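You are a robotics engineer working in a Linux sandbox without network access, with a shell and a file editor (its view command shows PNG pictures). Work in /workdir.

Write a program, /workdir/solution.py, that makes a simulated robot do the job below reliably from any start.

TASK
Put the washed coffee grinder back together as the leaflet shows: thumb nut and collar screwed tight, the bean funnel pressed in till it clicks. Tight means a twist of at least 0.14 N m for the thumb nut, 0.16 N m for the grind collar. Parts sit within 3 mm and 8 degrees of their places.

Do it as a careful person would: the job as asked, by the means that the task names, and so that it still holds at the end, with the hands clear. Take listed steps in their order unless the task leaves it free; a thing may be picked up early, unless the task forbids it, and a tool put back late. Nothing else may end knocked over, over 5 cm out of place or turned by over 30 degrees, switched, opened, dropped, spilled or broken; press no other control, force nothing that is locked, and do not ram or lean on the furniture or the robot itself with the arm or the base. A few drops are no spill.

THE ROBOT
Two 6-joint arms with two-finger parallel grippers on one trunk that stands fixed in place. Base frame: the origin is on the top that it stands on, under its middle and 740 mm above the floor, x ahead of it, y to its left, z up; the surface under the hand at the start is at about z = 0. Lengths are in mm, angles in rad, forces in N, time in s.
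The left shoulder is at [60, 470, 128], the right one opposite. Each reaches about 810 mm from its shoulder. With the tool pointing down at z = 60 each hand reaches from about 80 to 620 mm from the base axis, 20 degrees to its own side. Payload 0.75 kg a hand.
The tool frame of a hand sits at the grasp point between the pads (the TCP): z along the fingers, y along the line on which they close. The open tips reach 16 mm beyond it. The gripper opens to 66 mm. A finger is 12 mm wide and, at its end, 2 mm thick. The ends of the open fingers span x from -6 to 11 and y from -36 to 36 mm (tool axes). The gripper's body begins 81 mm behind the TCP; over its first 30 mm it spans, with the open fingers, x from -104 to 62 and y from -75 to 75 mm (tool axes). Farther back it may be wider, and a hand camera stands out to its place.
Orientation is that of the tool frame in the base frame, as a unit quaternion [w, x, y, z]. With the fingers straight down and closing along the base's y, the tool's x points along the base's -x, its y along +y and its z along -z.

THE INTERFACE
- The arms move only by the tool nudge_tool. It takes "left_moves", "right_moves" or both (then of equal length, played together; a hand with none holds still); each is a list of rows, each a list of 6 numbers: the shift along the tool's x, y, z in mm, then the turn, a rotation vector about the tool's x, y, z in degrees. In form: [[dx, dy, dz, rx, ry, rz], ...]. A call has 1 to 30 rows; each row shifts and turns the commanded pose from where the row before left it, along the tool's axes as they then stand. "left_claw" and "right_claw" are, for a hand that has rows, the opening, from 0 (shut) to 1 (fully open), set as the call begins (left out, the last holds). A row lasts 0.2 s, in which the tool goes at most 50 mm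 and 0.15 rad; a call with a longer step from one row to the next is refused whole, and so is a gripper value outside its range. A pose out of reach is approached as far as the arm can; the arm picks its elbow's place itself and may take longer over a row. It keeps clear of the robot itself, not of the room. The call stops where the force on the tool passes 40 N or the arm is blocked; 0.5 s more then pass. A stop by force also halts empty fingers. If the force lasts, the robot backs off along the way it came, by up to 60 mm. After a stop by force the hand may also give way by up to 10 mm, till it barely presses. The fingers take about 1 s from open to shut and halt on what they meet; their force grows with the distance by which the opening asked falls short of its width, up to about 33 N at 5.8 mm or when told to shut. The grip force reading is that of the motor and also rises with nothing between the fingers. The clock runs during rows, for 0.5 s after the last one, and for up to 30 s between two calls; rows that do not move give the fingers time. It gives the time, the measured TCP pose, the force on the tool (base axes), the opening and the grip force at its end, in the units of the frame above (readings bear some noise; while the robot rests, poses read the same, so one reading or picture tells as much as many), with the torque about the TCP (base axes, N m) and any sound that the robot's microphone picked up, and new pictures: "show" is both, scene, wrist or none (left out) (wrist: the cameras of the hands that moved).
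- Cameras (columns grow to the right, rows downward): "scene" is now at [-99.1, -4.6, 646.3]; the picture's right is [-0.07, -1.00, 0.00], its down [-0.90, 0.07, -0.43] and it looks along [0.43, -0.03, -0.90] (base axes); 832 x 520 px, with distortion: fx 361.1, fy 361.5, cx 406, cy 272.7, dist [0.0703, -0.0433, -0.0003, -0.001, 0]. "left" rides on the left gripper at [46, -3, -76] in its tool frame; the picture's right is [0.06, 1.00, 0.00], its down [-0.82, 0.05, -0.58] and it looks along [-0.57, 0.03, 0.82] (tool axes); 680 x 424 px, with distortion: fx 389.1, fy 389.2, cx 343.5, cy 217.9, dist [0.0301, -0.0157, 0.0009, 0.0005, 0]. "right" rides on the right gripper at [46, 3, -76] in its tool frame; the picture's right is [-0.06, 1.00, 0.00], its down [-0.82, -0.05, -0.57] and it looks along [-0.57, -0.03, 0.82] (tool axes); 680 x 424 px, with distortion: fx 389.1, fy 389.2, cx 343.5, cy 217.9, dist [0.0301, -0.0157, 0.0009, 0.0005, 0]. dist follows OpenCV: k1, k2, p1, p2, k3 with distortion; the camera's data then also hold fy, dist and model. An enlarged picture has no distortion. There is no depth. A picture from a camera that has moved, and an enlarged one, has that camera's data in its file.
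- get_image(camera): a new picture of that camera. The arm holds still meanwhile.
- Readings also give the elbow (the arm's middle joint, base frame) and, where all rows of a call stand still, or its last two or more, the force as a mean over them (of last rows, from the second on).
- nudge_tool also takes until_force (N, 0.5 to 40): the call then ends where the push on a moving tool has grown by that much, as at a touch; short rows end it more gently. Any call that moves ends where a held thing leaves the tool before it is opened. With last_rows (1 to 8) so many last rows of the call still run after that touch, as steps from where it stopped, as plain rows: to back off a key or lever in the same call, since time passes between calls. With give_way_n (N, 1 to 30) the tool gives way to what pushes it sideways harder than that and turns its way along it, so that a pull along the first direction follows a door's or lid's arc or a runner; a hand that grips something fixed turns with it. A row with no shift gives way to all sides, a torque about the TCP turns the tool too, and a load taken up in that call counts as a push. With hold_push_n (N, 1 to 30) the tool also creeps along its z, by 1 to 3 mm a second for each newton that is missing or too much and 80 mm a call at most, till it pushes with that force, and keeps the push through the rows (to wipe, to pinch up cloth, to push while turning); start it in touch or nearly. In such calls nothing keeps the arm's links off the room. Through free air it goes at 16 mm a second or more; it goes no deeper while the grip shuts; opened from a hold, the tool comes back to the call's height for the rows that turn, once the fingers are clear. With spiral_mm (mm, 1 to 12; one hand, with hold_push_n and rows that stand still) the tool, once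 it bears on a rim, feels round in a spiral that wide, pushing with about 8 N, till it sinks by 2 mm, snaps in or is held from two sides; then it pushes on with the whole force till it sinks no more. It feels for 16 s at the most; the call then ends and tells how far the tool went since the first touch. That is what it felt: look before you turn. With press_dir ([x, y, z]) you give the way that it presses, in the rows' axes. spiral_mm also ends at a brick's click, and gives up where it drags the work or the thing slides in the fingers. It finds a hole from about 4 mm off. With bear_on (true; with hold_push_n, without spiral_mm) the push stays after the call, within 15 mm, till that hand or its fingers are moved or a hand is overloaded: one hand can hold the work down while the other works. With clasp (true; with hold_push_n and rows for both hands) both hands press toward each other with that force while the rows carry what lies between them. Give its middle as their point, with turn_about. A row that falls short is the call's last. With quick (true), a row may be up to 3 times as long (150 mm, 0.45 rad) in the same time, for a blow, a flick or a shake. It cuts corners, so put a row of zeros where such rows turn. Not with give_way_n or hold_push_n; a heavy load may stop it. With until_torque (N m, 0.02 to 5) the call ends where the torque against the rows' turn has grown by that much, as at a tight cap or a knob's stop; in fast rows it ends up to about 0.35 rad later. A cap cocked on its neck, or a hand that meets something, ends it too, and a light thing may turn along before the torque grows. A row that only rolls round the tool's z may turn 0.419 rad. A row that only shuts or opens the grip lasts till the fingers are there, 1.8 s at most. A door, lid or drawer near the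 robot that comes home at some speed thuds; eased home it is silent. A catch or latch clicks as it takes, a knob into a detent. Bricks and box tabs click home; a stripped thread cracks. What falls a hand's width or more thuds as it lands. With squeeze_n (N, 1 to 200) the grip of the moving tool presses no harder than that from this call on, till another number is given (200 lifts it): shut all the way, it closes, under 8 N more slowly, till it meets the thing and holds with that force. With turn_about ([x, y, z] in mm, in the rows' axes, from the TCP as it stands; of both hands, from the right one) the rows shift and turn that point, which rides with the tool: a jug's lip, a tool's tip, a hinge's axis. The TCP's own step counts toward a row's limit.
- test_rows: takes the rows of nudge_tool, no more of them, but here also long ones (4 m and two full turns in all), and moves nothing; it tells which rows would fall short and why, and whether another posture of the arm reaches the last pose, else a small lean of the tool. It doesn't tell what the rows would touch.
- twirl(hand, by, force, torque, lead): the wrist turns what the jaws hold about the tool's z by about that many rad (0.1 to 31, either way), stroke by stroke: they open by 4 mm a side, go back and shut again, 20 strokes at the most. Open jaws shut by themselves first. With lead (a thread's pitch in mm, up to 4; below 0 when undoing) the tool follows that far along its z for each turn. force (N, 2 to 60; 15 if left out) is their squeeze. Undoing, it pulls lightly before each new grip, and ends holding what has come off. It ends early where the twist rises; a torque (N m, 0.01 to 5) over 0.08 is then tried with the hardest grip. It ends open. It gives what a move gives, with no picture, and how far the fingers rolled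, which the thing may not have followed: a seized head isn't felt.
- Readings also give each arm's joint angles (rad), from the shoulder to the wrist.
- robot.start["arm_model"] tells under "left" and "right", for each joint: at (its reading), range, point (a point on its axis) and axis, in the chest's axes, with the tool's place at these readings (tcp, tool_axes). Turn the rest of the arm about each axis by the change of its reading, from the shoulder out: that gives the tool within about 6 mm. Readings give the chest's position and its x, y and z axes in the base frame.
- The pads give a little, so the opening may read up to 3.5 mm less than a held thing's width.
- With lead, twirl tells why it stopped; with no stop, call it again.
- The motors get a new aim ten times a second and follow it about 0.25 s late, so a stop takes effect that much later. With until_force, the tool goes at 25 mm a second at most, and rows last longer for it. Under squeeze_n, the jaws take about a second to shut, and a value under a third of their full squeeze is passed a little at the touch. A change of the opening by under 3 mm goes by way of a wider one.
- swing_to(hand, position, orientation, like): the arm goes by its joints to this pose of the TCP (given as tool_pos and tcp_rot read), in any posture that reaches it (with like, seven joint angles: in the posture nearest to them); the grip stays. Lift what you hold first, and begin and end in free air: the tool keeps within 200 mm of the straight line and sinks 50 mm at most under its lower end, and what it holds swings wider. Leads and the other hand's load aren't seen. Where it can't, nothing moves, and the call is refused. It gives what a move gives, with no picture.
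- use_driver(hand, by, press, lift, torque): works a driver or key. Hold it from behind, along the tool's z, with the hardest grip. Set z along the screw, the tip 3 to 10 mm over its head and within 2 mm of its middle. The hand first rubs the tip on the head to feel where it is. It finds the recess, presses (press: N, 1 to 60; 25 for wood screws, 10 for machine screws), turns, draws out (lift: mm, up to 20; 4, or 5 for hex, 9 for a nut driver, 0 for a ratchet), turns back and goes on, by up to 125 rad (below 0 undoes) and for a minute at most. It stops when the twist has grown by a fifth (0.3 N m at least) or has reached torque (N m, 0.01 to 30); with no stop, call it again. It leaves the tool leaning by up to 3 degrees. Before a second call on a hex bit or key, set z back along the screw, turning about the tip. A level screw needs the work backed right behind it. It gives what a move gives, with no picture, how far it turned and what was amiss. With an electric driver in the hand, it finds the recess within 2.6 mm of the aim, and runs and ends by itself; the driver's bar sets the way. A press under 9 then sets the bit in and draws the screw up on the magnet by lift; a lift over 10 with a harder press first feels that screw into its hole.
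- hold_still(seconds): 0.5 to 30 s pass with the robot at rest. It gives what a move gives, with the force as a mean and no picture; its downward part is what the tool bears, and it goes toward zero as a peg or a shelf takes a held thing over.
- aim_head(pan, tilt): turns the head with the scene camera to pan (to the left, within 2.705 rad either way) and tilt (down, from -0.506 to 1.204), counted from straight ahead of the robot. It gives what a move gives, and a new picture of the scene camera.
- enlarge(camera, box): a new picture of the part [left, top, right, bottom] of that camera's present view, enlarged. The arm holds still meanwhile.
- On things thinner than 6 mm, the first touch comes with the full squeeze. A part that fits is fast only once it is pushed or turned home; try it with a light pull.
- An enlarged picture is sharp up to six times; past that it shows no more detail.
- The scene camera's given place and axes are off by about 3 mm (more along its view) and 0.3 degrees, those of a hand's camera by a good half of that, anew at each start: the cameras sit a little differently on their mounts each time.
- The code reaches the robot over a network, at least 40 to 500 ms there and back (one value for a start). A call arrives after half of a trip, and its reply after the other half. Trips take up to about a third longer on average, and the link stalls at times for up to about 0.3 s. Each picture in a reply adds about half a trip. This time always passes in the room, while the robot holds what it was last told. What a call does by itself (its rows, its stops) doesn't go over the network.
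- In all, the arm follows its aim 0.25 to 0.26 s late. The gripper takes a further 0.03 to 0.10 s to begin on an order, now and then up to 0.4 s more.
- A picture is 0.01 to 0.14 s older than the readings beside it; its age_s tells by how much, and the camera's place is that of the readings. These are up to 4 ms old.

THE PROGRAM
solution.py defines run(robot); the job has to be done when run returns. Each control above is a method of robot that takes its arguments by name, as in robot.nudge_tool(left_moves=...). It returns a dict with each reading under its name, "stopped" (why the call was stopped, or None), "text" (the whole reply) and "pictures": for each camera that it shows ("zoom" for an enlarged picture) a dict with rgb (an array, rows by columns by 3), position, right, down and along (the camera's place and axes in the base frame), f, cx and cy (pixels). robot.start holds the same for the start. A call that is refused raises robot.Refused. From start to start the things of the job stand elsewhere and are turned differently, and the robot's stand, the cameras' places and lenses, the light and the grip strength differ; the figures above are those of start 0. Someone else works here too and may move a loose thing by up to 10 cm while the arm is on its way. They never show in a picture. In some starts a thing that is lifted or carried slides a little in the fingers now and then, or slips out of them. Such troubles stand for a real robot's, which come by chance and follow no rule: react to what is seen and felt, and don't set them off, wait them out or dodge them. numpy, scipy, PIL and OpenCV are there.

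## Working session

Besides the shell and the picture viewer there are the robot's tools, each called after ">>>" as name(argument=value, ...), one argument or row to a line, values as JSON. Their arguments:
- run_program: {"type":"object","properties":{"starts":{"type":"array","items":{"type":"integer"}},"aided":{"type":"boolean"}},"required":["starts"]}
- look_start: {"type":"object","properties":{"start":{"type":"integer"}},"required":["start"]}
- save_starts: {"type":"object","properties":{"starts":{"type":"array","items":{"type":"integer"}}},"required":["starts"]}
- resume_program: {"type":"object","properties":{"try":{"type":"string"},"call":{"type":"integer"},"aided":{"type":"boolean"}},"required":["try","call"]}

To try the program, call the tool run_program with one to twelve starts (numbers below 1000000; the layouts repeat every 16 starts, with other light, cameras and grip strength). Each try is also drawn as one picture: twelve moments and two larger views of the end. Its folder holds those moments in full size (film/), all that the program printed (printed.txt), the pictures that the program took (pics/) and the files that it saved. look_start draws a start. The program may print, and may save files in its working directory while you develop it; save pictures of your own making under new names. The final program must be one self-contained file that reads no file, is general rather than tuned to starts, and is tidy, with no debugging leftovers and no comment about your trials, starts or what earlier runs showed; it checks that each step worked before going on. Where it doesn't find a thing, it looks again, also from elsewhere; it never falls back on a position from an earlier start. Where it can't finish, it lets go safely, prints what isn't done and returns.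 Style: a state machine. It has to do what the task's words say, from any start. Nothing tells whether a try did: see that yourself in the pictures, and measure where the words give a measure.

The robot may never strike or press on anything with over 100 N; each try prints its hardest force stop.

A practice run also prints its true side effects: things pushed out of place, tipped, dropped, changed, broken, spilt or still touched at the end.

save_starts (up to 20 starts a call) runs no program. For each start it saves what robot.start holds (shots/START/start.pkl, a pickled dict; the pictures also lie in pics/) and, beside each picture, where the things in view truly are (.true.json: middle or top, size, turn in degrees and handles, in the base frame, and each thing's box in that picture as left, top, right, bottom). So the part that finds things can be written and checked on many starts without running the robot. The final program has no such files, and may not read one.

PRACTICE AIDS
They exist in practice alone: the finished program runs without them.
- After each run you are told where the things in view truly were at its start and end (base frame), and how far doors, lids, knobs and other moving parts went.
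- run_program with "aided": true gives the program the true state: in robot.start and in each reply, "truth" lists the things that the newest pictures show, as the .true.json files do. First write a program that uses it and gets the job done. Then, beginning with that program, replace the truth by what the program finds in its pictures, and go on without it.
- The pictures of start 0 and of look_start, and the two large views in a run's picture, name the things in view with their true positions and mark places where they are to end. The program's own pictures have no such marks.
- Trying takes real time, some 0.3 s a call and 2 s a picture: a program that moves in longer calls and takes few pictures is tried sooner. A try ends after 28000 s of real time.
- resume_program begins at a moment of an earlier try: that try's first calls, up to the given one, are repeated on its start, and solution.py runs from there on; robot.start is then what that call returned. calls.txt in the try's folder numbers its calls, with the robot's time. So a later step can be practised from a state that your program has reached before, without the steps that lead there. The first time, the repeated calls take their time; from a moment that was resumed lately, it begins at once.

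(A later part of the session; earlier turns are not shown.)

```bash
cd /workdir && cat src/a_geom.py src/b_shapes.py src/c_fit.py
```

```text
"""Puts the washed coffee grinder back together with two arms.

Lengths are in mm and angles in rad.  Poses are 4x4 matrices.  Parts and the
grinder are located by fitting their edges to the pictures; the hands are then
steered by what their own cameras see.
"""
import functools
import itertools
import re

import cv2
import numpy as np
from scipy.spatial.transform import Rotation

# ---------------------------------------------------------------- poses

PI = np.pi
DEG = PI / 180
inv = np.linalg.inv
norm = np.linalg.norm


def pose(rot=None, pos=(0, 0, 0)):
    out = np.eye(4)
    if rot is not None:
        out[:3, :3] = rot
    out[:3, 3] = pos
    return out


def shift(x, y, z):
    return pose(None, (x, y, z))


def rot_x(a):
    c, s = np.cos(a), np.sin(a)
    return np.array([[1, 0, 0, 0], [0, c, -s, 0], [0, s, c, 0], [0, 0, 0, 1.0]])


def rot_y(a):
    c, s = np.cos(a), np.sin(a)
    return np.array([[c, 0, s, 0], [0, 1, 0, 0], [-s, 0, c, 0], [0, 0, 0, 1.0]])


def rot_z(a):
    c, s = np.cos(a), np.sin(a)
    return np.array([[c, -s, 0, 0], [s, c, 0, 0], [0, 0, 1, 0], [0, 0, 0, 1.0]])


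def from_twist(v):
    """Pose from a shift and a rotation vector."""
    return pose(cv2.Rodrigues(np.asarray(v[3:], float))[0], v[:3])


def to_twist(t):
    return np.r_[t[:3, 3], Rotation.from_matrix(t[:3, :3]).as_rotvec()]


def skew(v):
    return np.array([[0, -v[2], v[1]], [v[2], 0, -v[0]], [-v[1], v[0], 0.0]])


def adjoint(t):
    """Carries small twists from the frame t into its parent frame."""
    rot = t[:3, :3]
    return np.block([[rot, skew(t[:3, 3]) @ rot], [np.zeros((3, 3)), rot]])


def apply(t, points):
    return np.asarray(points, float) @ t[:3, :3].T + t[:3, 3]


def unit(v):
    return v / np.maximum(norm(v, axis=-1, keepdims=True), 1e-9)


def wrap(a, period=2 * PI):
    return (a + period / 2) % period - period / 2


def yaw_of(t):
    return np.arctan2(t[1, 0] - t[0, 1], t[0, 0] + t[1, 1])


def tilt_of(t):
    return np.arccos(np.clip(t[2, 2], -1, 1))


def spread(shifts, turns, about=None):
    """Covariance of a twist from its deviations (mm, degrees) in the frame `about`."""
    cov = np.diag(np.r_[np.broadcast_to(shifts, 3), np.broadcast_to(turns, 3) * DEG] ** 2)
    return cov if about is None else adjoint(about) @ cov @ adjoint(about).T


# ---------------------------------------------------------------- shapes
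# Every shape gives points on its edges as seen from an eye, with their
# tangents, and tells which points it hides from that eye.

GRAZE = 0.8


def along(a, b, step):
    a, b = np.asarray(a, float), np.asarray(b, float)
    n = max(1, int(round(norm(b - a) / step)))
    t = (np.arange(n)[:, None] + 0.5) / n
    return np.hstack([a + t * (b - a), np.tile(unit(b - a), (n, 1))])


def stack(blocks):
    return np.vstack(list(blocks) + [np.zeros((0, 6))])


class Lines:
    """Straight edges that hide nothing."""

    def __init__(self, *paths):
        self.pairs = [pair for path in paths for pair in zip(path, path[1:])]

    def edges(self, eye, step):
        return stack(along(a, b, step) for a, b in self.pairs)

    def hides(self, points, eye):
        return np.zeros(len(points), bool)


class Lathe:
    """Surface of revolution through (radius, height[, 0 if that corner shows no edge])."""

    def __init__(self, profile, solid=True, outline=True):
        self.rings = [p[:2] for p in profile if p[0] > 0 and (len(p) < 3 or p[2])]
        self.rings = list(dict.fromkeys(self.rings))
        self.bands = [(*a[:2], *b[:2]) for a, b in zip(profile, profile[1:])]
        self.solid, self.outline = solid, outline

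    def edges(self, eye, step):
        out = []
        for r, z in self.rings:
            n = max(12, int(2 * PI * r / step))
            a = (np.arange(n) + 0.5) * 2 * PI / n
            c, s = np.cos(a), np.sin(a)
            out.append(np.c_[r * c, r * s, 0 * c + z, -s, c, 0 * c])
        reach, toward = np.hypot(eye[0], eye[1]), np.arctan2(eye[1], eye[0])
        for r0, z0, r1, z1 in self.bands if self.outline else ():
            if abs(z1 - z0) < 1.5:
                continue
            at_eye = r0 + (r1 - r0) * (eye[2] - z0) / (z1 - z0)
            if abs(at_eye) < reach:
                for side in (-1, 1):
                    a = toward + side * np.arccos(at_eye / reach)
                    c, s = np.cos(a), np.sin(a)
                    out.append(along((r0 * c, r0 * s, z0), (r1 * c, r1 * s, z1), step))
        return stack(out)

    def hides(self, points, eye):
        hit = np.zeros(len(points), bool)
        if not self.solid:
            return hit
        (x, y, z), (dx, dy, dz) = points.T, unit(eye - points).T
        far = norm(eye - points, axis=1)
        with np.errstate(all="ignore"):
            for r0, z0, r1, z1 in self.bands:
                if z0 == z1:
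                    t = (z0 - z) / dz
                    r = np.hypot(x + t * dx, y + t * dy)
                    hit |= (t > GRAZE) & (t < far) & ((r - r0) * (r - r1) < 0)
                    continue
                k = (r1 - r0) / (z1 - z0)
                r = r0 + k * (z - z0)
                a = dx * dx + dy * dy - (k * dz) ** 2
                b = x * dx + y * dy - k * dz * r
                root = np.sqrt(b * b - a * (x * x + y * y - r * r))
                for t in ((root - b) / a, (-root - b) / a):
                    hit |= (t > GRAZE) & (t < far) & ((z + t * dz - z0) * (z + t * dz - z1) < 0)
        return hit


class Block:
    """Convex solid between two matching polygons, with rounded edges if `radius` is set."""

    def __init__(self, low, high, radius=0.0, drawn=True):
        low, high = np.asarray(low, float), np.asarray(high, float)
        n, middle = len(low), (low.mean(0) + high.mean(0)) / 2
        faces = [low, high] + [np.array([low[i], low[(i + 1) % n], high[(i + 1) % n], high[i]])
                               for i in range(n)]
        normals = []
        for face in faces:
            normal = unit(np.cross(face, np.roll(face, -1, 0)).sum(0))
            normals.append(normal * np.sign(normal @ (face.mean(0) - middle)))
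        self.normals = np.array(normals)
        self.offsets = np.array([v @ face.mean(0) for v, face in zip(normals, faces)])
        self.radius, self.sides = radius, []
        for i in range(n if drawn else 0):
            j = (i + 1) % n
            self.sides += [(low[i], low[j], 0, i + 2), (high[i], high[j], 1, i + 2),
                           (low[j], high[j], i + 2, j + 2)]

    def edges(self, eye, step):
        out = []
        facing = self.normals @ eye > self.offsets
        for a, b, i, j in self.sides:
            if not self.radius:
                if facing[i] or facing[j]:
                    out.append(along(a, b, step))
            elif facing[i] != facing[j]:
                mean = unit(self.normals[i] + self.normals[j])
                inward = mean * self.radius / (mean @ self.normals[i])
                axis = unit(b - a)
                ray = eye - a + inward
                ray = ray - axis * (ray @ axis)
                side = unit(np.cross(axis, ray))
                sine = min(1.0, self.radius / norm(ray))
                normal = side * np.sign(side @ mean) * np.sqrt(1 - sine ** 2) + unit(ray) * sine
                move = normal * self.radius - inward
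                trim = axis * min(self.radius, norm(b - a) / 3)
                out.append(along(a + move + trim, b + move - trim, step))
        return stack(out)

    def hides(self, points, eye):
        rays = eye - points
        slope = rays @ self.normals.T
        depth = self.offsets - 0.42 * self.radius - 0.1 - points @ self.normals.T
        t = depth / np.where(np.abs(slope) < 1e-9, 1e-9, slope)
        enter = np.where(slope < 0, t, 0).max(1).clip(0)
        leave = np.where(slope >= 0, t, 1).min(1).clip(None, 1)
        return leave > enter

    def distance(self, points):
        return (points @ self.normals.T - self.offsets).max(-1)


def box(xs, ys, zs, radius=0.0, drawn=True):
    corners = [(xs[0], ys[0]), (xs[1], ys[0]), (xs[1], ys[1]), (xs[0], ys[1])]
    return Block(*[[(x, y, z) for x, y in corners] for z in zs], radius, drawn)


def post(radius, low, high, top_radius=None):
    """A twelve-sided stand-in for a cylinder or cone."""
    a = np.arange(12) * PI / 6
    return Block(*[np.c_[1.02 * r * np.cos(a), 1.02 * r * np.sin(a), 0 * a + z]
                   for r, z in ((radius, low), (top_radius or radius, high))], drawn=False)


def square(half, z):
    return [(half, half, z), (-half, half, z), (-half, -half, z), (half, -half, z), (half, half, z)]


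class Group:
    """Shapes together, each alone or as (shape, pose)."""

    def __init__(self, *members):
        pairs = [m if isinstance(m, tuple) else (m, np.eye(4)) for m in members]
        self.members = [(shape, t, inv(t)) for shape, t in pairs]

    def edges(self, eye, step):
        out = []
        for shape, t, back in self.members:
            e = shape.edges(apply(back, eye), step)
            out.append(np.hstack([apply(t, e[:, :3]), e[:, 3:] @ t[:3, :3].T]))
        return stack(out)

    def hides(self, points, eye):
        hit = np.zeros(len(points), bool)
        for shape, _, back in self.members:
            hit |= shape.hides(apply(back, points), apply(back, eye))
        return hit

    def distance(self, points):
        return np.min([shape.distance(apply(back, points)) for shape, _, back in self.members], 0)


class Cover:
    """A shape that only hides things."""

    def __init__(self, shape):
        self.hides = shape.hides

    def edges(self, eye, step):
        return stack([])


# ---------------------------------------------------------------- fitting shapes to pictures

class View:
    """A picture, with the camera's pose in whatever frame the fit is made in."""

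    def __init__(self, picture):
        self.rgb = np.asarray(picture["rgb"])
        self.height, self.width = self.rgb.shape[:2]
        self.tone = np.sqrt(self.rgb.astype(np.float32) + 4) * 16
        self.focal = np.array([picture["f"], picture.get("fy", picture["f"])], float)
        self.centre = np.array([picture["cx"], picture["cy"]], float)
        self.dist = np.asarray(picture.get("dist", np.zeros(5)), float)
        u, _, vt = np.linalg.svd(np.c_[picture["right"], picture["down"], picture["along"]])
        self.pose = pose(u @ vt, picture["position"])
        self.blockers = []
        self._slopes = {}

    def pixels(self, local):
        """Pixels of points in the camera's frame; those out of its field land far outside."""
        flat = local[..., :2] / np.maximum(local[..., 2:], 1e-3)
        x, y = flat[..., 0], flat[..., 1]
        r2 = np.minimum(x * x + y * y, 2.2)
        k1, k2, p1, p2, k3 = self.dist
        scale = 1 + r2 * (k1 + r2 * (k2 + r2 * k3))
        bent = np.stack([x * scale + 2 * p1 * x * y + p2 * (r2 + 2 * x * x),
                         y * scale + 2 * p2 * x * y + p1 * (r2 + 2 * y * y)], -1)
        return bent * self.focal + self.centre

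    def project(self, points):
        return self.pixels(apply(inv(self.pose), points))

    def rays(self, pixels):
        flat = cv2.undistortPoints(((pixels - self.centre) / self.focal).reshape(-1, 1, 2),
                                   np.eye(3), self.dist).reshape(-1, 2)
        return np.c_[flat, np.ones(len(flat))] @ self.pose[:3, :3].T

    def on_level(self, pixels, z):
        rays = self.rays(np.asarray(pixels, float))
        return self.pose[:3, 3] + rays * ((z - self.pose[2, 3]) / rays[:, 2])[:, None]

    def inside(self, pixels, margin=3):
        return ((pixels >= margin) & (pixels < (self.width - margin, self.height - margin))).all(-1)

    def sees(self, points):
        free = self.inside(self.project(points))
        for shape in self.blockers:
            free[free] = ~shape.hides(points[free], self.pose[:3, 3])
        return free

    def slopes(self, blur):
        """Edge strength (0 to 1) across each of eight directions, for edges up to `blur` off."""
        if blur not in self._slopes:
            fine = cv2.GaussianBlur(self.tone, (0, 0), 1.1)
            sharp = fine - 0.8 * cv2.GaussianBlur(self.tone, (0, 0), 4)
            gx, gy = (cv2.Sobel(sharp, cv2.CV_32F, *d, scale=1 / 8) for d in ((1, 0), (0, 1)))
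            xx, xy, yy = (cv2.GaussianBlur((a * b).mean(2), (0, 0), 0.7)
                          for a, b in ((gx, gx), (gx, gy), (gy, gy)))
            floor = max(0.5, 6 * float(np.median(xx + yy)))
            maps = []
            for a in np.arange(8) * PI / 8:
                c, s = np.cos(a), np.sin(a)
                across = c * c * xx + 2 * c * s * xy + s * s * yy
                strength = np.maximum(3 * across - 2 * (xx + yy), 0) / (xx + yy + floor)
                strength = strength.astype(np.float32)
                if blur > 1:
                    strength = cv2.dilate(strength, cv2.getStructuringElement(
                        cv2.MORPH_ELLIPSE, (2 * (blur // 2) + 1,) * 2))
                maps.append(cv2.GaussianBlur(strength, (0, 0), 0.4 * blur + 0.2))
            self._slopes[blur] = np.array(maps)
        return self._slopes[blur]


def visible_edges(view, shape, at, gap=7.0, most=700):
    """Edge points of a shape at a pose that a view can see, about `gap` pixels apart."""
    local = inv(view.pose) @ at
    eye = inv(local)[:3, 3]
    rough = apply(local, shape.edges(eye, 12.0)[:, :3])
    rough = rough[view.inside(view.pixels(rough), -60)]
    if not len(rough):
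        return stack([])
    edges = shape.edges(eye, max(0.6, gap * np.percentile(rough[:, 2], 30) / view.focal[0]))
    edges = edges[view.sees(apply(at, edges[:, :3]))]
    edges = edges[~shape.hides(edges[:, :3], eye)]
    edges = edges[np.abs((unit(eye - edges[:, :3]) * edges[:, 3:]).sum(1)) < 0.97]
    return edges[np.linspace(0, len(edges) - 1, min(most, len(edges))).astype(int)]


def drawn(view, edges, at):
    """Pixels and picture normals of edge points."""
    local = inv(view.pose) @ at
    pixels = view.pixels(apply(local, edges[:, :3]))
    tangent = unit(view.pixels(apply(local, edges[:, :3] + 0.1 * edges[:, 3:])) - pixels)
    return pixels, np.c_[-tangent[:, 1], tangent[:, 0]]


def direction_bins(normals):
    return np.round(np.arctan2(normals[..., 1], normals[..., 0]) * 8 / PI).astype(int) % 8


def nearest_edges(view, pixels, normals, reach):
    """Offset along each normal to the most likely picture edge, and that edge's weight."""
    pace = max(0.5, reach / 12)
    steps = np.arange(-np.ceil(reach / pace) - 8, np.ceil(reach / pace) + 9) * pace
    tangents = np.c_[normals[:, 1], -normals[:, 0]]
    profile = 0
    for side in (-2.4, -1.2, 0, 1.2, 2.4):
        grid = ((pixels + side * tangents)[:, None] + steps[:, None] * normals[:, None])
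        profile = profile + cv2.remap(view.tone, grid.astype(np.float32), None, cv2.INTER_LINEAR,
                                      borderMode=cv2.BORDER_REPLICATE) / 5
    smooth = cv2.GaussianBlur(profile, (9, 1), max(0.7, 0.6 / pace))
    slope = norm(smooth[:, 2:] - smooth[:, :-2], axis=2) / (2 * min(pace, 1.0))
    left, middle, right = slope[:, 6:-8], slope[:, 7:-7], slope[:, 8:-6]
    rise = np.maximum(middle - np.minimum(slope[:, 1:-13], slope[:, 13:-1]), 0)
    strength = np.where((middle >= left) & (middle > right), rise ** 2 / (rise ** 2 + 6.0), 0)
    steps = steps[8:-8]
    liking = strength * middle ** 0.25 * np.exp(-(steps / (0.8 * reach)) ** 2)
    pick = np.arange(len(pixels)), liking.argmax(1)
    bend = np.minimum(left[pick] - 2 * middle[pick] + right[pick], -1e-6)
    fraction = np.clip(0.5 * (left[pick] - right[pick]) / bend, -0.5, 0.5)
    return steps[pick[1]] + fraction * pace, strength[pick]


def pixel_jacobian(view, edges, at, normals):
    """How far each edge point moves along its normal with a twist in the shape's frame."""
    local = inv(view.pose) @ at
    p = apply(local, edges[:, :3])
    pull = np.c_[normals, -(normals * p[:, :2]).sum(1) / p[:, 2]] * (view.focal[0] / p[:, 2:])
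    pull = pull @ local[:3, :3]
    return np.hstack([pull, np.cross(edges[:, :3], pull)])


class Fit:
    """A fitted pose, its covariance, and the share of the shape's edges found there."""

    def __init__(self, guess, at, cov, support, count, surprise):
        self.guess, self.pose, self.cov, self.support = guess, at, cov, support
        self.count, self.surprise = count, surprise

    def merit(self):
        return self.support * min(1.0, self.count / 40) - 0.002 * self.surprise

    def holds(self, least):
        return self.support >= least and self.count >= 25 and self.surprise < 45


def refine(view, shape, guess, cov, start=None, reaches=(8, 5, 3, 2, 1.5)):
    """Pulls a shape onto the edges in a view, starting near `guess` with covariance `cov`."""
    at, prior = guess if start is None else start, inv(cov)
    for stage, reach in enumerate(reaches):
        if stage == 0 or reach == 3:
            edges = visible_edges(view, shape, at)
        if not len(edges):
            return Fit(guess, guess, cov, 0.0, 0, 0.0)
        pixels, normals = drawn(view, edges, at)
        offset, strength = nearest_edges(view, pixels, normals, reach)
        jac = pixel_jacobian(view, edges, at, normals)
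        away, step = to_twist(inv(guess) @ at), np.zeros(6)
        for scale in reach * np.array([1.0, 0.6, 0.4, 0.3, 0.3]):
            weight = strength / (1 + ((offset - jac @ step) / scale) ** 2) ** 2
            weight = weight / (2.0 + 0.5 * reach ** 2)
            info = prior + jac.T @ (jac * weight[:, None])
            step = np.linalg.solve(info, jac.T @ (weight * offset) - prior @ away)
        at = at @ from_twist(step)
    support = np.mean(strength * np.exp(-((offset - jac @ step) / 1.3) ** 2))
    away = to_twist(inv(guess) @ at)
    return Fit(guess, at, inv(info), support, len(edges), float(away @ prior @ away))


def edge_scores(view, edges, at, moves, blur):
    """How well the picture bears out some edge points when they are moved by so many pixels."""
    pixels, normals = drawn(view, edges, at)
    spots = np.round(pixels).astype(np.int32) + np.round(moves[..., None, :]).astype(np.int32)
    x, y = spots[..., 0].clip(0, view.width - 1), spots[..., 1].clip(0, view.height - 1)
    found = view.slopes(blur)[direction_bins(normals), y, x]
    return np.where((x == spots[..., 0]) & (y == spots[..., 1]), found, 0.15).mean(-1)


def peaks(score, count):
    tops = np.argwhere(score >= cv2.dilate(score.astype(np.float32), np.ones((3, 3))) - 1e-6)
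    return [tuple(top) for top in sorted(tops, key=lambda top: -score[tuple(top)])[:count]]


def proposals(view, shape, guess, cov):
    """Likely poses of a shape among all that `cov` allows around a guess: (score, pose)."""
    edges = visible_edges(view, shape, guess, most=200)
    if len(edges) < 8:
        return []
    root = np.linalg.cholesky(cov)
    flow = np.array([pixel_jacobian(view, edges, guess, np.tile(axis, (len(edges), 1))) @ root
                     for axis in np.eye(2)])
    slide = flow.mean(1)
    scatter = slide @ slide.T + np.eye(2)
    reach = np.minimum(3 * np.sqrt(np.diag(scatter)), 260)
    pace = int(np.clip(reach.max() / 40, 1, 3)) * 2
    grid = np.stack(np.meshgrid(*[np.arange(-(r // pace), r // pace + 1) * pace for r in reach]), -1)
    unlikely = ((grid @ inv(scatter)) * grid).sum(-1)
    # The two strongest ways in which the outline changes without sliding are tried step by step.
    still = np.linalg.svd(slide)[2][2:]
    _, sizes, modes = np.linalg.svd(flow.reshape(-1, 6) @ still.T / np.sqrt(len(edges)), False)
    steps = [np.linspace(-2.5, 2.5, 2 * n + 1) if n else [0.0]
             for n in np.minimum(2.5 * sizes[:2] / (pace + 2), (5, 2)).astype(int)]
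    found = []
    for amounts in itertools.product(*steps):
        change = amounts @ modes[:2] @ still
        score = edge_scores(view, edges, guess @ from_twist(root @ change), grid, pace + 1)
        score = score - 0.004 * (unlikely + change @ change)
        found += [(score[top], guess @ from_twist(root @ (change + slide.T @ inv(scatter) @ grid[top])))
                  for top in peaks(score, 3)]
    return found


def search(view, shape, guess, cov, turns=(0,)):
    """Like refine, but first looks over all the poses that `cov` allows, at each of some turns."""
    starts = sorted(((score, guess @ rot_z(turn), start) for turn in turns
                     for score, start in proposals(view, shape, guess @ rot_z(turn), cov)),
                    key=lambda s: -s[0])[:4]
    fits = [refine(view, shape, at, cov, start) for score, at, start in starts if score > 0.7 * starts[0][0]]
    fits.append(refine(view, shape, guess, cov))
    best = max(fits, key=Fit.merit)
    return max(best, refine(view, shape, best.guess, cov, best.pose, (20, 14, 8, 5, 3, 2, 1.5)), key=Fit.merit)


def likeliest_turn(view, shape, at, period):
    """The turn about its axis at which the edges that tell a round shape's turn are seen best."""
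    def score(turn):
        edges = visible_edges(view, shape, at @ rot_z(turn), gap=3, most=2000)
        circling = np.cross(unit(edges[:, :3] * (1, 1, 0)), edges[:, 3:])[:, 2]
        edges = edges[np.abs(circling) < 0.999]
        if not len(edges):
            return 0.0
        offset, strength = nearest_edges(view, *drawn(view, edges, at @ rot_z(turn)), 2)
        return np.sum(strength * np.exp(-(offset / 1.5) ** 2) - 0.4)

    turns = np.arange(0, period, 3 * DEG)
    scores = np.array([score(turn) for turn in turns])
    best = turns[scores.argmax()]
    return wrap(best, period), scores.max() - scores[np.abs(wrap(turns - best, period)) > 12 * DEG].max()
```

```bash
cd /workdir && cat src/d_models.py src/e_belief.py src/f_arm.py
```

```text
# ---------------------------------------------------------------- the grinder and its parts
# The grinder's frame lies on the table under its middle, x toward its back.  A part's
# frame lies in the middle of its underside.

SHAFT_X, CUP_X, FRONT_X = 35.1, -63.2, -15.0
COLUMN_TOP, HOLDER_TOP, NOTCH_FLOOR, STUD_TOP = 155.0, 177.0, 168.0, 198.0


def around(shape, count):
    return [(shape, rot_z(2 * PI * k / count)) for k in range(count)]


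def holder_rim(radius, z):
    """One half of the sixteen-sided rim of the burr holder, from notch to notch."""
    corner, last = radius / np.cos(PI / 16), 3 * PI / 8
    end = np.array([5.7, (radius - 5.7 * np.cos(last)) / np.sin(last), z])
    corners = [(corner * np.cos(a), corner * np.sin(a), z) for a in (np.arange(6) - 2.5) * PI / 8]
    return [end * (1, -1, 1), *corners, end]


def make_holder():
    outer = holder_rim(24.55, HOLDER_TOP)
    notches = [[p, (p[0], p[1], NOTCH_FLOOR)] for p in (outer[0], outer[-1])]
    rim = Lines(outer, holder_rim(23.25, HOLDER_TOP), holder_rim(22.45, 175.95), *notches)
    wall = box((22.5, 24.5), (-4.7, 4.7), (NOTCH_FLOOR, 176.2), drawn=False)
    well = Lathe([(22.5, COLUMN_TOP), (22.5, NOTCH_FLOOR), (24.5, NOTCH_FLOOR), (24.5, COLUMN_TOP)])
    shaft = Lines(*[[(x, y, COLUMN_TOP), (x, y, 183)] for x, y, _ in square(3.93, 0)[:4]])
    return Group(*around(rim, 2), *[w for k, w in enumerate(around(wall, 16)) if k % 8 != 4],
                 Cover(well), shaft, box((-4, 4), (-4, 4), (COLUMN_TOP, 185), drawn=False),
                 Lathe([(2.95, 186, 0), (2.95, 196.3, 0), (1.95, STUD_TOP), (0, STUD_TOP)]))


def make_body():
    rails = [box((-23.4, FRONT_X), (-22.5, 22.5), (95.7, 99.3))]
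    for side in (-1, 1):
        rails += [box((-23.4, -20.8), (13.55 * side, 22.5 * side), (99.3, 129.6)),
                  box((-20.8, FRONT_X), (19.1 * side, 22.5 * side), (99.3, 129.6))]
    outlet = [(-15.3, y, 128.7 + 9.15 * z / 8.15) for y, z, _ in square(8.15, 0)]
    label = [(47.5 + 36 * x, -60.4, 59.7 + 19.8 * z) for x, z, _ in square(1, 0)]
    cup_ring = Lathe([(31.95, 14, 0), (31.95, 25.3), (36.2, 25.3), (36.2, 14, 0)], outline=False)
    return Group(box((-115, 115), (-70, 70), (1, 14), 3),
                 box((FRONT_X, 110.15), (-60.1, 60.1), (15, COLUMN_TOP), 8.67),
                 (cup_ring, shift(CUP_X, 0, 0)), (make_holder(), shift(SHAFT_X, 0, 0)),
                 Lines(outlet, label), *rails)


def make_wheel():
    spoke = Lines(*[[(10, y, 9), (18.5, y, 9)] for y in (-0.9, 0.9)])
    return Group(Lathe([(21.05, 0), (21.05, 9), (19.4, 9), (19.4, 0, 0)]),
                 Lathe([(9, 0, 0), (9, 9), (0, 9)], outline=False), Lines(square(4.27, 9)),
                 *around(spoke, 8))


def make_chute():
    def slab(outline):
        return Block(*[[(x, y, z) for y, z in outline] for x in (-11.9, 11.9)], 1.7)

    return Group(box((-18, 18), (23.5, 27), (0, 44)),
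                 slab([(23.5, 15.8), (23.5, 40.4), (-13, 35), (-27, 25.9), (-27, 13), (-7.4, 13)]),
                 slab([(-27, 0), (-7.4, 0), (-7.4, 15), (-27, 15)]))


def make_fingers(gap):
    """The edges of the fingers that the hand's camera sees."""
    paths = []
    for side in (-1, 1):
        low, high, outer, low_root, high_root, outer_root = [
            (x, side * (gap / 2 + y), z) for x, y, z in (
                (-1.3, -0.1, 15.5), (8.6, -0.1, 15.5), (8.6, 1.5, 15.5),
                (-15.3, 3.6, -25), (16.2, 4.3, -25), (16.7, 19.2, -25))]
        paths += [[low_root, low, high, outer, outer_root], [high, high_root]]
    return Lines(*paths)


def finger_cover(gap):
    """What the fingers hide, with a rim to spare."""
    def finger(side):
        y = gap / 2
        return Block([(x, side * (y + d), 16.5) for x, d in ((-2, -0.8), (9.6, -0.8), (9.6, 2), (-2, 2))],
                     [(x, side * (y + d), -62) for x, d in ((-30, 6), (25, 6), (25, 38), (-30, 38))],
                     drawn=False)

    return Group(finger(-1), finger(1))


class Thing:
    """Something on the table: the shape that cameras see, and a hull to keep clear of."""

    def __init__(self, name, shape, hull, radius, height):
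        self.name, self.shape, self.hull = name, shape, hull
        self.radius, self.height = radius, height


BODY = Thing("grinder body", make_body(), Group(
    box((-115, 115), (-70, 70), (0, 14)), box((FRONT_X, 110), (-60, 60), (0, COLUMN_TOP)),
    box((-23.4, FRONT_X), (-22.5, 22.5), (95, 130)), (post(36.2, 0, 25.3), shift(CUP_X, 0, 0)),
    (Group(post(24.6, 0, HOLDER_TOP), post(4, 0, STUD_TOP)), shift(SHAFT_X, 0, 0))), 135, STUD_TOP)
SHEET = [(-85, -207, 0), (-85, 207, 0), (56, 207, 266), (56, -207, 266)]
LEAFLET = Thing("leaflet", Block(SHEET, np.add(SHEET, (1, 0, -0.5))), Block(
    *[[(-96, y, 0), (43, y, 266), (96, y, 0)] for y in (-210, 210)]), 232, 266)


FULL_GAP = 66.0
TURNS = np.arange(24) * PI / 12
LEANS = np.array([-40, -30, -20, -10, 0, 8, 16, 24, 32, 40, 48, 54]) * DEG
SKEWS = [(a * DEG, b * DEG) for a in (0, -10, 10, -18, 18) for b in (0, -10, 10)]


class Hold:
    """Where the fingers take a part.

    width: of the part between them.  tips: the fingertips' height on it.  spot: their middle,
    ahead of and beside its axis.  turns, leans, skews: how the hand may stand to it.
    seats: whether the part can be put in while held so.
    """

    def __init__(self, width, tips, spot=(0, 0), turns=TURNS, leans=LEANS, skews=SKEWS[:1], seats=True):
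        self.width, self.tips, self.spot, self.seats = width, tips, spot, seats
        self.turns, self.leans, self.skews = turns, leans, skews


def wall_holds(width, tips, radius):
    return [Hold(width, tips, (0, side * radius)) for side in (1, -1)]


class Thread:
    """pitch: mm a turn.  tight: the twist asked for, in N m.  squeeze, tips: the hold for turning."""

    def __init__(self, pitch, tight, squeeze, tips):
        self.pitch, self.tight, self.squeeze, self.tips = pitch, tight, squeeze, tips


class Part(Thing):
    """A part's looks and place, and how it is held and put there.

    approach, entry, release: heights of its underside where it is brought, where it meets its
    guide and where it is let go.  standoff: how far in front of its place it is brought.
    period: the turn after which a keyed part fits again.  spare: room for each open finger.
    tint: its shade, redness and yellowness against the table.
    sides: how it may lie if it has fallen over, each as a direction that then points down
    and a point that then touches the table.
    """

    def __init__(self, name, shape, radius, height, seat, entry, release, holds, tint, approach=None,
                 standoff=0.0, period=None, thread=None, spare=9.0, squeeze=200, hull=None, sides=()):
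        super().__init__(name, shape, hull or post(radius, 0, height), radius, height)
        self.seat = shift(SHAFT_X, 0, seat) if np.isscalar(seat) else seat
        self.entry, self.release, self.approach = entry, release, approach or entry + 20
        self.holds, self.period, self.spare, self.tint = holds, period, spare, tint
        self.thread, self.squeeze, self.standoff = thread, squeeze, standoff
        self.points = shape.edges(np.array([300, 200, -300.0]), 6.0)[:, :3]
        self.rests = [np.eye(4)] + [self.lying(unit(np.array(down)), touch) for down, touch in sides]

    def lying(self, down, touch):
        middle = np.array([0, 0, self.height / 2])
        turn = unit(np.cross(down, (0, 0, -1))) * np.arccos(-down[2])
        return from_twist(np.r_[0, 0, down @ (touch - middle), turn]) @ shift(*-middle)

    def seat_at(self, height, turn=0.0):
        return shift(0, 0, height - self.seat[2, 3]) @ self.seat @ rot_z(turn)


CUP = Part("dosing cup", Lathe([(29, 0), (29, 62), (27.9, 62), (27.9, 3), (0, 3)]), 29, 62,
           shift(CUP_X, 0, 16), entry=25.3, release=16, approach=40, holds=[Hold(58, 40)],
           tint=(-0.65, 0, 0), sides=[((1, 0, 0), (29, 0, 0))])
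CHUTE = Part("grounds chute", make_chute(), 32, 44, shift(-43, 0, 99.3) @ rot_z(-PI / 2),
             entry=129.6, release=99.3, approach=165, standoff=-9, period=2 * PI, tint=(-1.45, 0, 0),
             holds=[Hold(23.8, 18, turns=[PI / 2], leans=LEANS[3:], skews=SKEWS),
                    Hold(23.8, 18, turns=[-PI / 2], leans=LEANS[:6], skews=SKEWS),
                    Hold(36, 24, (25.2, 0), [PI / 2], LEANS[:3], SKEWS, seats=False),
                    Hold(36, 24, (-25.2, 0), [-PI / 2], LEANS[6:], SKEWS, seats=False),
                    Hold(54, 8, turns=[0, PI], seats=False)],
             hull=Group(box((-18, 18), (23.5, 27), (0, 44)), box((-12, 12), (-27, 24), (0, 40))),
             sides=[((0, 1, 0), (0, 27, 0)), ((8, -1, 0), (18, 23.5, 0)), ((-8, -1, 0), (-18, 23.5, 0))])
WHEEL = Part("sweeper wheel", make_wheel(), 21, 9, 155, entry=STUD_TOP, release=177,
             holds=[Hold(42.1, 2)], period=PI / 2, tint=(-0.3, 0, 0))
CONE = Part("cone burr", Group(Lathe([(14.4, 0), (14.1, 8.9, 0), (10, 22), (0, 22)]),
                               Lines(square(4.33, 22))),
            14.4, 22, 164, entry=STUD_TOP, release=173, holds=[Hold(28.6, 3.5)], period=PI / 2,
            tint=(-0.45, 0, 0), sides=[((13, 0, 4), (14.1, 0, 8.9)), ((30, 0, 1), (14.4, 0, 0))])
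NUT = Part("thumb nut", Lathe([(12.6, 0), (12.9, 12, 0), (12.5, 14), (3.25, 14), (3.25, 0, 0)]),
           12.8, 14, 186, entry=STUD_TOP, release=192, holds=[Hold(25, 2.5)],
           thread=Thread(1.0, 0.14, 30, 2.5), tint=(-0.85, 0.25, 0.95), sides=[((1, 0, 0), (12.8, 0, 0))])
RING = Part("ring burr", Group(Lathe([(21.9, 0), (21.9, 23), (16.5, 23), (16.4, 0)]),
                               *around(box((21, 24.85), (-4.45, 4.45), (0.5, 7.9)), 2)),
            24.9, 23, shift(SHAFT_X, 0, NOTCH_FLOOR) @ rot_z(PI / 2), entry=HOLDER_TOP, release=169,
            approach=215, holds=[Hold(43.8, 11)], period=PI, tint=(-0.8, 0.6, 0),
            sides=[((0, 1, 0), (0, 21.9, 0))])
COLLAR = Part("grind collar", Lathe([(29.4, 0), (29.4, 54), (26.7, 54), (26.7, 34.6, 0), (17.9, 34.6),
                                     (17.9, 24.5), (25, 24.5, 0), (25, 0, 0)]),
              29.4, 54, 161, entry=HOLDER_TOP, release=170, approach=215, holds=[Hold(58.8, 24)],
              thread=Thread(3.0, 0.16, 20, 32), tint=(-1.7, 0, 0), sides=[((1, 0, 0), (29.4, 0, 0))])
SEAL = Part("silicone seal", Lathe([(25.1, 0), (25.1, 9), (17.9, 9), (17.9, 0), (25.1, 0)]), 25.1, 9,
            195.8, entry=215, release=213, holds=wall_holds(7.2, 3.5, 21.5), squeeze=8, spare=7,
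            tint=(-0.7, 0.6, 0.9))
FUNNEL = Part("bean funnel",
              Group(Lathe([(25, 0), (25, 16, 0), (34, 16), (34, 28), (55.2, 52), (55.2, 80)], False),
                    Lathe([(52.6, 80), (52.6, 52, 0), (31, 28, 0), (31, 20), (21, 20), (21, 0)],
                          False, False)),
              55.2, 80, 205, entry=215, release=205, holds=wall_holds(2.6, 60, 53.9), tint=(-0.7, 0, 0),
              hull=Group(post(25, 0, 16), post(34, 16, 28), post(34, 28, 52, 55.2),
                         *around(box((48, 55.2), (-23, 23), (52, 80)), 8)),
              sides=[((52, 0, -30.2), (25, 0, 0))])
GUARD = Part("finger guard", Group(Lathe([(29.8, 0), (29.8, 5), (25.4, 5), (25.4, 0)]),
                                   Lathe([(16, 0), (16, 5), (7, 5, 0), (7, 53.5), (0, 55)])),
             29.8, 55, 225, entry=236, release=227, approach=298, holds=[Hold(14, 41)], tint=(-1.6, 0, 0),
             hull=Group(post(29.8, 0, 5), post(7, 0, 55)), sides=[((48.5, 0, 22.8), (29.8, 0, 5))])
LID = Part("funnel lid", Lathe([(49, 0), (52, 7.5, 0), (57, 7.5), (56.85, 11.4), (10.7, 11.4, 0),
                                (10.7, 30.5), (0, 31)]),
           57, 31, 277, entry=285, release=281.5, holds=[Hold(21, 15)], tint=(-1.7, 0, 0),
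           hull=Group(post(57, 0, 11.6), post(10.7, 0, 31)))
PARTS = [CUP, CHUTE, WHEEL, CONE, NUT, RING, COLLAR, SEAL, FUNNEL, GUARD, LID]


# ---------------------------------------------------------------- what is known, and how well

def nudged(value, step):
    return value @ from_twist(step) if value.ndim == 2 else value + step


class Belief:
    """Named estimates (poses, or offsets of six joints) with one common covariance."""

    def __init__(self):
        self.values, self.slots, self.cov = {}, {}, np.zeros((0, 0))
        self.used = set()

    def __getitem__(self, name):
        self.used.add(name)
        return self.values[name]

    def put(self, name, value, cov):
        if name not in self.slots:
            self.slots[name] = slice(len(self.cov), len(self.cov) + 6)
            self.cov = np.pad(self.cov, (0, 6))
        slot = self.slots[name]
        self.cov[slot] = self.cov[:, slot] = 0
        self.values[name], self.cov[slot, slot] = value, cov

    def loosen(self, name, cov):
        self.cov[self.slots[name], self.slots[name]] += cov

    def slope(self, measure):
        """The pose that `measure` gives, and how it changes with every estimate."""
        self.used = set()
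        at = measure()
        back, slope = inv(at), np.zeros((6, len(self.cov)))
        for name in list(self.used):
            kept = self.values[name]
            for k, step in enumerate(np.eye(6) * 1e-4):
                self.values[name] = nudged(kept, step)
                change = (back @ measure()) / 1e-4
                slope[:, self.slots[name].start + k] = change[[0, 1, 2, 2, 0, 1], [3, 3, 3, 1, 2, 0]]
            self.values[name] = kept
        return at, slope

    def scatter(self, measure):
        slope = self.slope(measure)[1]
        return slope @ self.cov @ slope.T

    def derive(self, name, measure, cov):
        """Replaces an estimate by a pose made from others, whose errors it shares."""
        at, slope = self.slope(measure)
        cross, slot = slope @ self.cov, self.slots[name]
        self.cov[slot], self.cov[:, slot] = cross, cross.T
        self.values[name], self.cov[slot, slot] = at, cross @ slope.T + cov

    def learn(self, measure, found, before, after):
        """Takes in that `measure` was found at a pose, which narrowed `before` to `after`."""
        kept, step = dict(self.values), np.zeros(len(self.cov))
        noise = before - self.scatter(measure)
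        for _ in range(3):
            at, slope = self.slope(measure)
            total = slope @ self.cov @ slope.T + noise
            gain = self.cov @ slope.T @ inv(total)
            step = gain @ (to_twist(inv(at) @ found) + slope @ step)
            self.values = {name: nudged(kept[name], step[slot]) for name, slot in self.slots.items()}
        left = inv(inv(total) + inv(after) - inv(before))
        self.cov -= gain @ (total - left) @ gain.T
        self.cov = (self.cov + self.cov.T) / 2


# ---------------------------------------------------------------- the arms
# Joints: waist, shoulder, elbow, forearm roll, wrist pitch, wrist roll.

UPPER_ARM, UPPER_BEND = np.hypot(59.55, 300), np.arctan2(59.55, 300)
FOREARM, HAND_LENGTH = 300.0, 199.7
LAST_LINK = pose([[0, 0, 1], [0, 1, 0], [-1, 0, 0]], (HAND_LENGTH, 0, 0))
JOINT_LOW = np.array([-2.9, -1.6, 0.52, -1.6, 0.25, -2.95])
JOINT_HIGH = np.array([2.9, 1.12, 2.95, 1.6, 2.12, 2.95])
# How far a joint's reading is from the truth, and how that changes as the arm moves.
OFFSET_SPREAD = np.array([30, 20, 20, 50, 50, 50]) * 1e-3
OFFSET_DRIFT = np.array([2, 3, 3, 4, 4, 4]) * 1e-3
# How far a joint stays from its command: by friction, by the weight of each link, and by chance.
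STICTION = np.array([1.7, 8, 6.3, 1.8, 2.8, 2.2]) * 1e-3
DROOP = np.array([[0, 15, 0, 0, 0, 0], [0, 7.5, 11, 0, 0, 0], [0, 4, -2.5, 0, 6.3, 0]]) * 1e-3
SAG_SPREAD = np.array([1, 10, 8, 2, 5, 2]) * 1e-3
SAG_DRIFT = np.array([2, 4, 4, 2, 3, 2]) * 1e-3
SAG_NOISE = np.array([1.5, 4, 4, 3, 4, 4]) * 1e-3


def levers(q):
    """How far the upper arm, the forearm and the hand stick out sideways, from -1 to 1."""
    return np.sin([q[1] + UPPER_BEND, q[1] + q[2], q[1] + q[2] + q[4]])


class Arm:
    """Kinematics of one arm, its last readings and the joint angles it is told to hold.

    aim: the command.  slid: the command without the push that overcomes friction.
    The robot does not tell its command, so `aim` is estimated together with the joints' sag.
    """

    def __init__(self, side, start):
        self.side, self.sign = side, -1.0 if side == "left" else 1.0
        chest = pose(np.transpose(start["chest axes"]), start["chest position"])
        self.shoulder = apply(chest, start["arm_model"][side]["point"][1])
        self.read(start)
        self.sag, self.cov = np.zeros(6), np.diag(np.r_[SAG_SPREAD ** 2, np.zeros(6)])
        self.halt()

    def links(self, q):
        """The elbow's place and the tool's pose at these joint angles."""
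        turn = rot_z(self.sign * q[0])
        lean = q[1] + UPPER_BEND
        elbow = self.shoulder + apply(turn, UPPER_ARM * np.array([np.sin(lean), 0, np.cos(lean)]))
        wrist = shift(*elbow) @ turn @ rot_y(q[1] + q[2] - PI / 2) @ shift(FOREARM, 0, 0)
        return elbow, wrist @ rot_x(self.sign * q[3]) @ rot_y(q[4]) @ rot_x(self.sign * q[5]) @ LAST_LINK

    def forward(self, q):
        return self.links(q)[1]

    def inverse(self, tool):
        """Joint angles for a tool pose; the elbow stays straight where it is out of reach."""
        wrist = tool[:3, 3] - HAND_LENGTH * tool[:3, 2] - self.shoulder
        heading = np.arctan2(wrist[1], wrist[0])
        cosine = (wrist @ wrist - UPPER_ARM ** 2 - FOREARM ** 2) / (2 * UPPER_ARM * FOREARM)
        bend = np.arccos(np.clip(cosine, -1, 1))
        rise = (np.arctan2(wrist[2], np.hypot(wrist[0], wrist[1]))
                + np.arctan2(FOREARM * np.sin(bend), UPPER_ARM + FOREARM * np.cos(bend)))
        m = (rot_z(heading) @ rot_y(bend - rise))[:3, :3].T @ tool[:3, :3] @ LAST_LINK[:3, :3].T
        return np.array([self.sign * heading, PI / 2 - rise - UPPER_BEND, bend + UPPER_BEND,
                         self.sign * np.arctan2(m[1, 0], -m[2, 0]), np.arccos(np.clip(m[0, 0], -1, 1)),
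                         self.sign * np.arctan2(m[0, 1], m[0, 2])])

    def jacobian(self, q):
        """Twists of the tool, in its own frame, for each joint."""
        back = inv(self.forward(q))
        return np.transpose([to_twist(back @ self.forward(q + d)) for d in np.eye(6) * 1e-5]) / 1e-5

    def heading(self, point):
        return np.arctan2(point[1] - self.shoulder[1], point[0] - self.shoulder[0])

    def read(self, reply):
        """Takes a reply's readings; the tool's place makes the rounded joint angles finer."""
        q = np.delete(np.array(reply[self.side + "_joint angles"], float), 2)
        tool = pose(Rotation.from_quat(np.roll(reply[self.side + "_tcp_rot"], -1)).as_matrix(),
                    reply[self.side + "_tool_pos"])
        scale = np.repeat([0.08, 7e-4], 3)
        jac = self.jacobian(q) / scale[:, None]
        miss = to_twist(inv(self.forward(q)) @ tool) / scale
        self.joints = q + np.linalg.solve(jac.T @ jac + np.eye(6) / 6e-4 ** 2, jac.T @ miss)
        self.gap = reply[self.side + "_finger_gap"]

    def halt(self):
        """Takes in that the robot has set its command to about where the arm is."""
        self.aim, self.slid = self.joints, self.holding(self.joints)
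        self.cov[6:, 6:] += spread(3.5, 1.15, self.forward(self.joints))

    def holding(self, q):
        """The command that would hold the joints at these angles if they had no friction."""
        return q + self.sag - levers(q) @ DROOP

    def learn_sag(self, moved):
        """Takes in where the joints came to rest after a move through free air."""
        to_joints = np.linalg.solve(self.jacobian(self.joints), adjoint(inv(self.forward(self.joints))))
        slope, miss = np.hstack([np.eye(6), -to_joints]), self.slid - self.holding(self.joints)
        self.cov[:6, :6] += np.diag(SAG_DRIFT ** 2 * moved + (SAG_NOISE / 3) ** 2)
        total = slope @ self.cov @ slope.T + np.diag(SAG_NOISE ** 2)
        gain = self.cov @ slope.T @ inv(total) / max(1.0, miss @ inv(total) @ miss / 20)
        step = gain @ miss
        self.cov -= gain @ slope @ self.cov
        self.sag = self.sag + step[:6]
        self.aim, self.slid = self.aim + to_joints @ step[6:], self.slid + to_joints @ step[6:]

    def lead(self, path):
        """Commands that bring the joints along a path in spite of their sag and friction."""
        aims, aim = [], self.aim
        for q in path:
            step = self.holding(q) - self.slid
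            friction = STICTION * (1, 1 + levers(q)[0], 1, 1, 1, 1)
            push = np.where(np.abs(step) > 7e-4, np.sign(step) * friction, aim - self.slid)
            self.slid = self.holding(q)
            aim = self.slid + push
            aims.append(aim)
        return aims

    def rows(self, aims, pace):
        """Rows of nudge_tool that take the command through these joint angles."""
        rows = []
        for aim in aims:
            reach = np.abs(aim - self.aim) @ [600, 600, 500, 200, 200, 0]
            step = to_twist(inv(self.forward(self.aim)) @ self.forward(aim))
            count = int(max(norm(step[:3]) / pace, norm(step[3:]) / 0.12, reach / 110)) + 1
            while True:
                poses = [self.forward(q) for q in np.linspace(self.aim, aim, count + 1)]
                steps = np.array([to_twist(inv(a) @ b) for a, b in zip(poses, poses[1:])])
                if norm(steps[:, :3], axis=1).max() < 48 and norm(steps[:, 3:], axis=1).max() < 0.14:
                    break
                count += 1
            rows += np.c_[steps[:, :3], steps[:, 3:] / DEG].tolist()
            self.aim = aim
        return rows


def in_range(q, spare=0.0):
    return bool((q > JOINT_LOW + spare).all() and (q < JOINT_HIGH - spare).all())


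def downward(yaw, lean=0.0):
    """Tool pointing down, leaning toward `yaw`, with its camera on the side away from `yaw`."""
    return rot_z(yaw) @ rot_y(-lean) @ np.diag([-1.0, 1, -1, 1])
```

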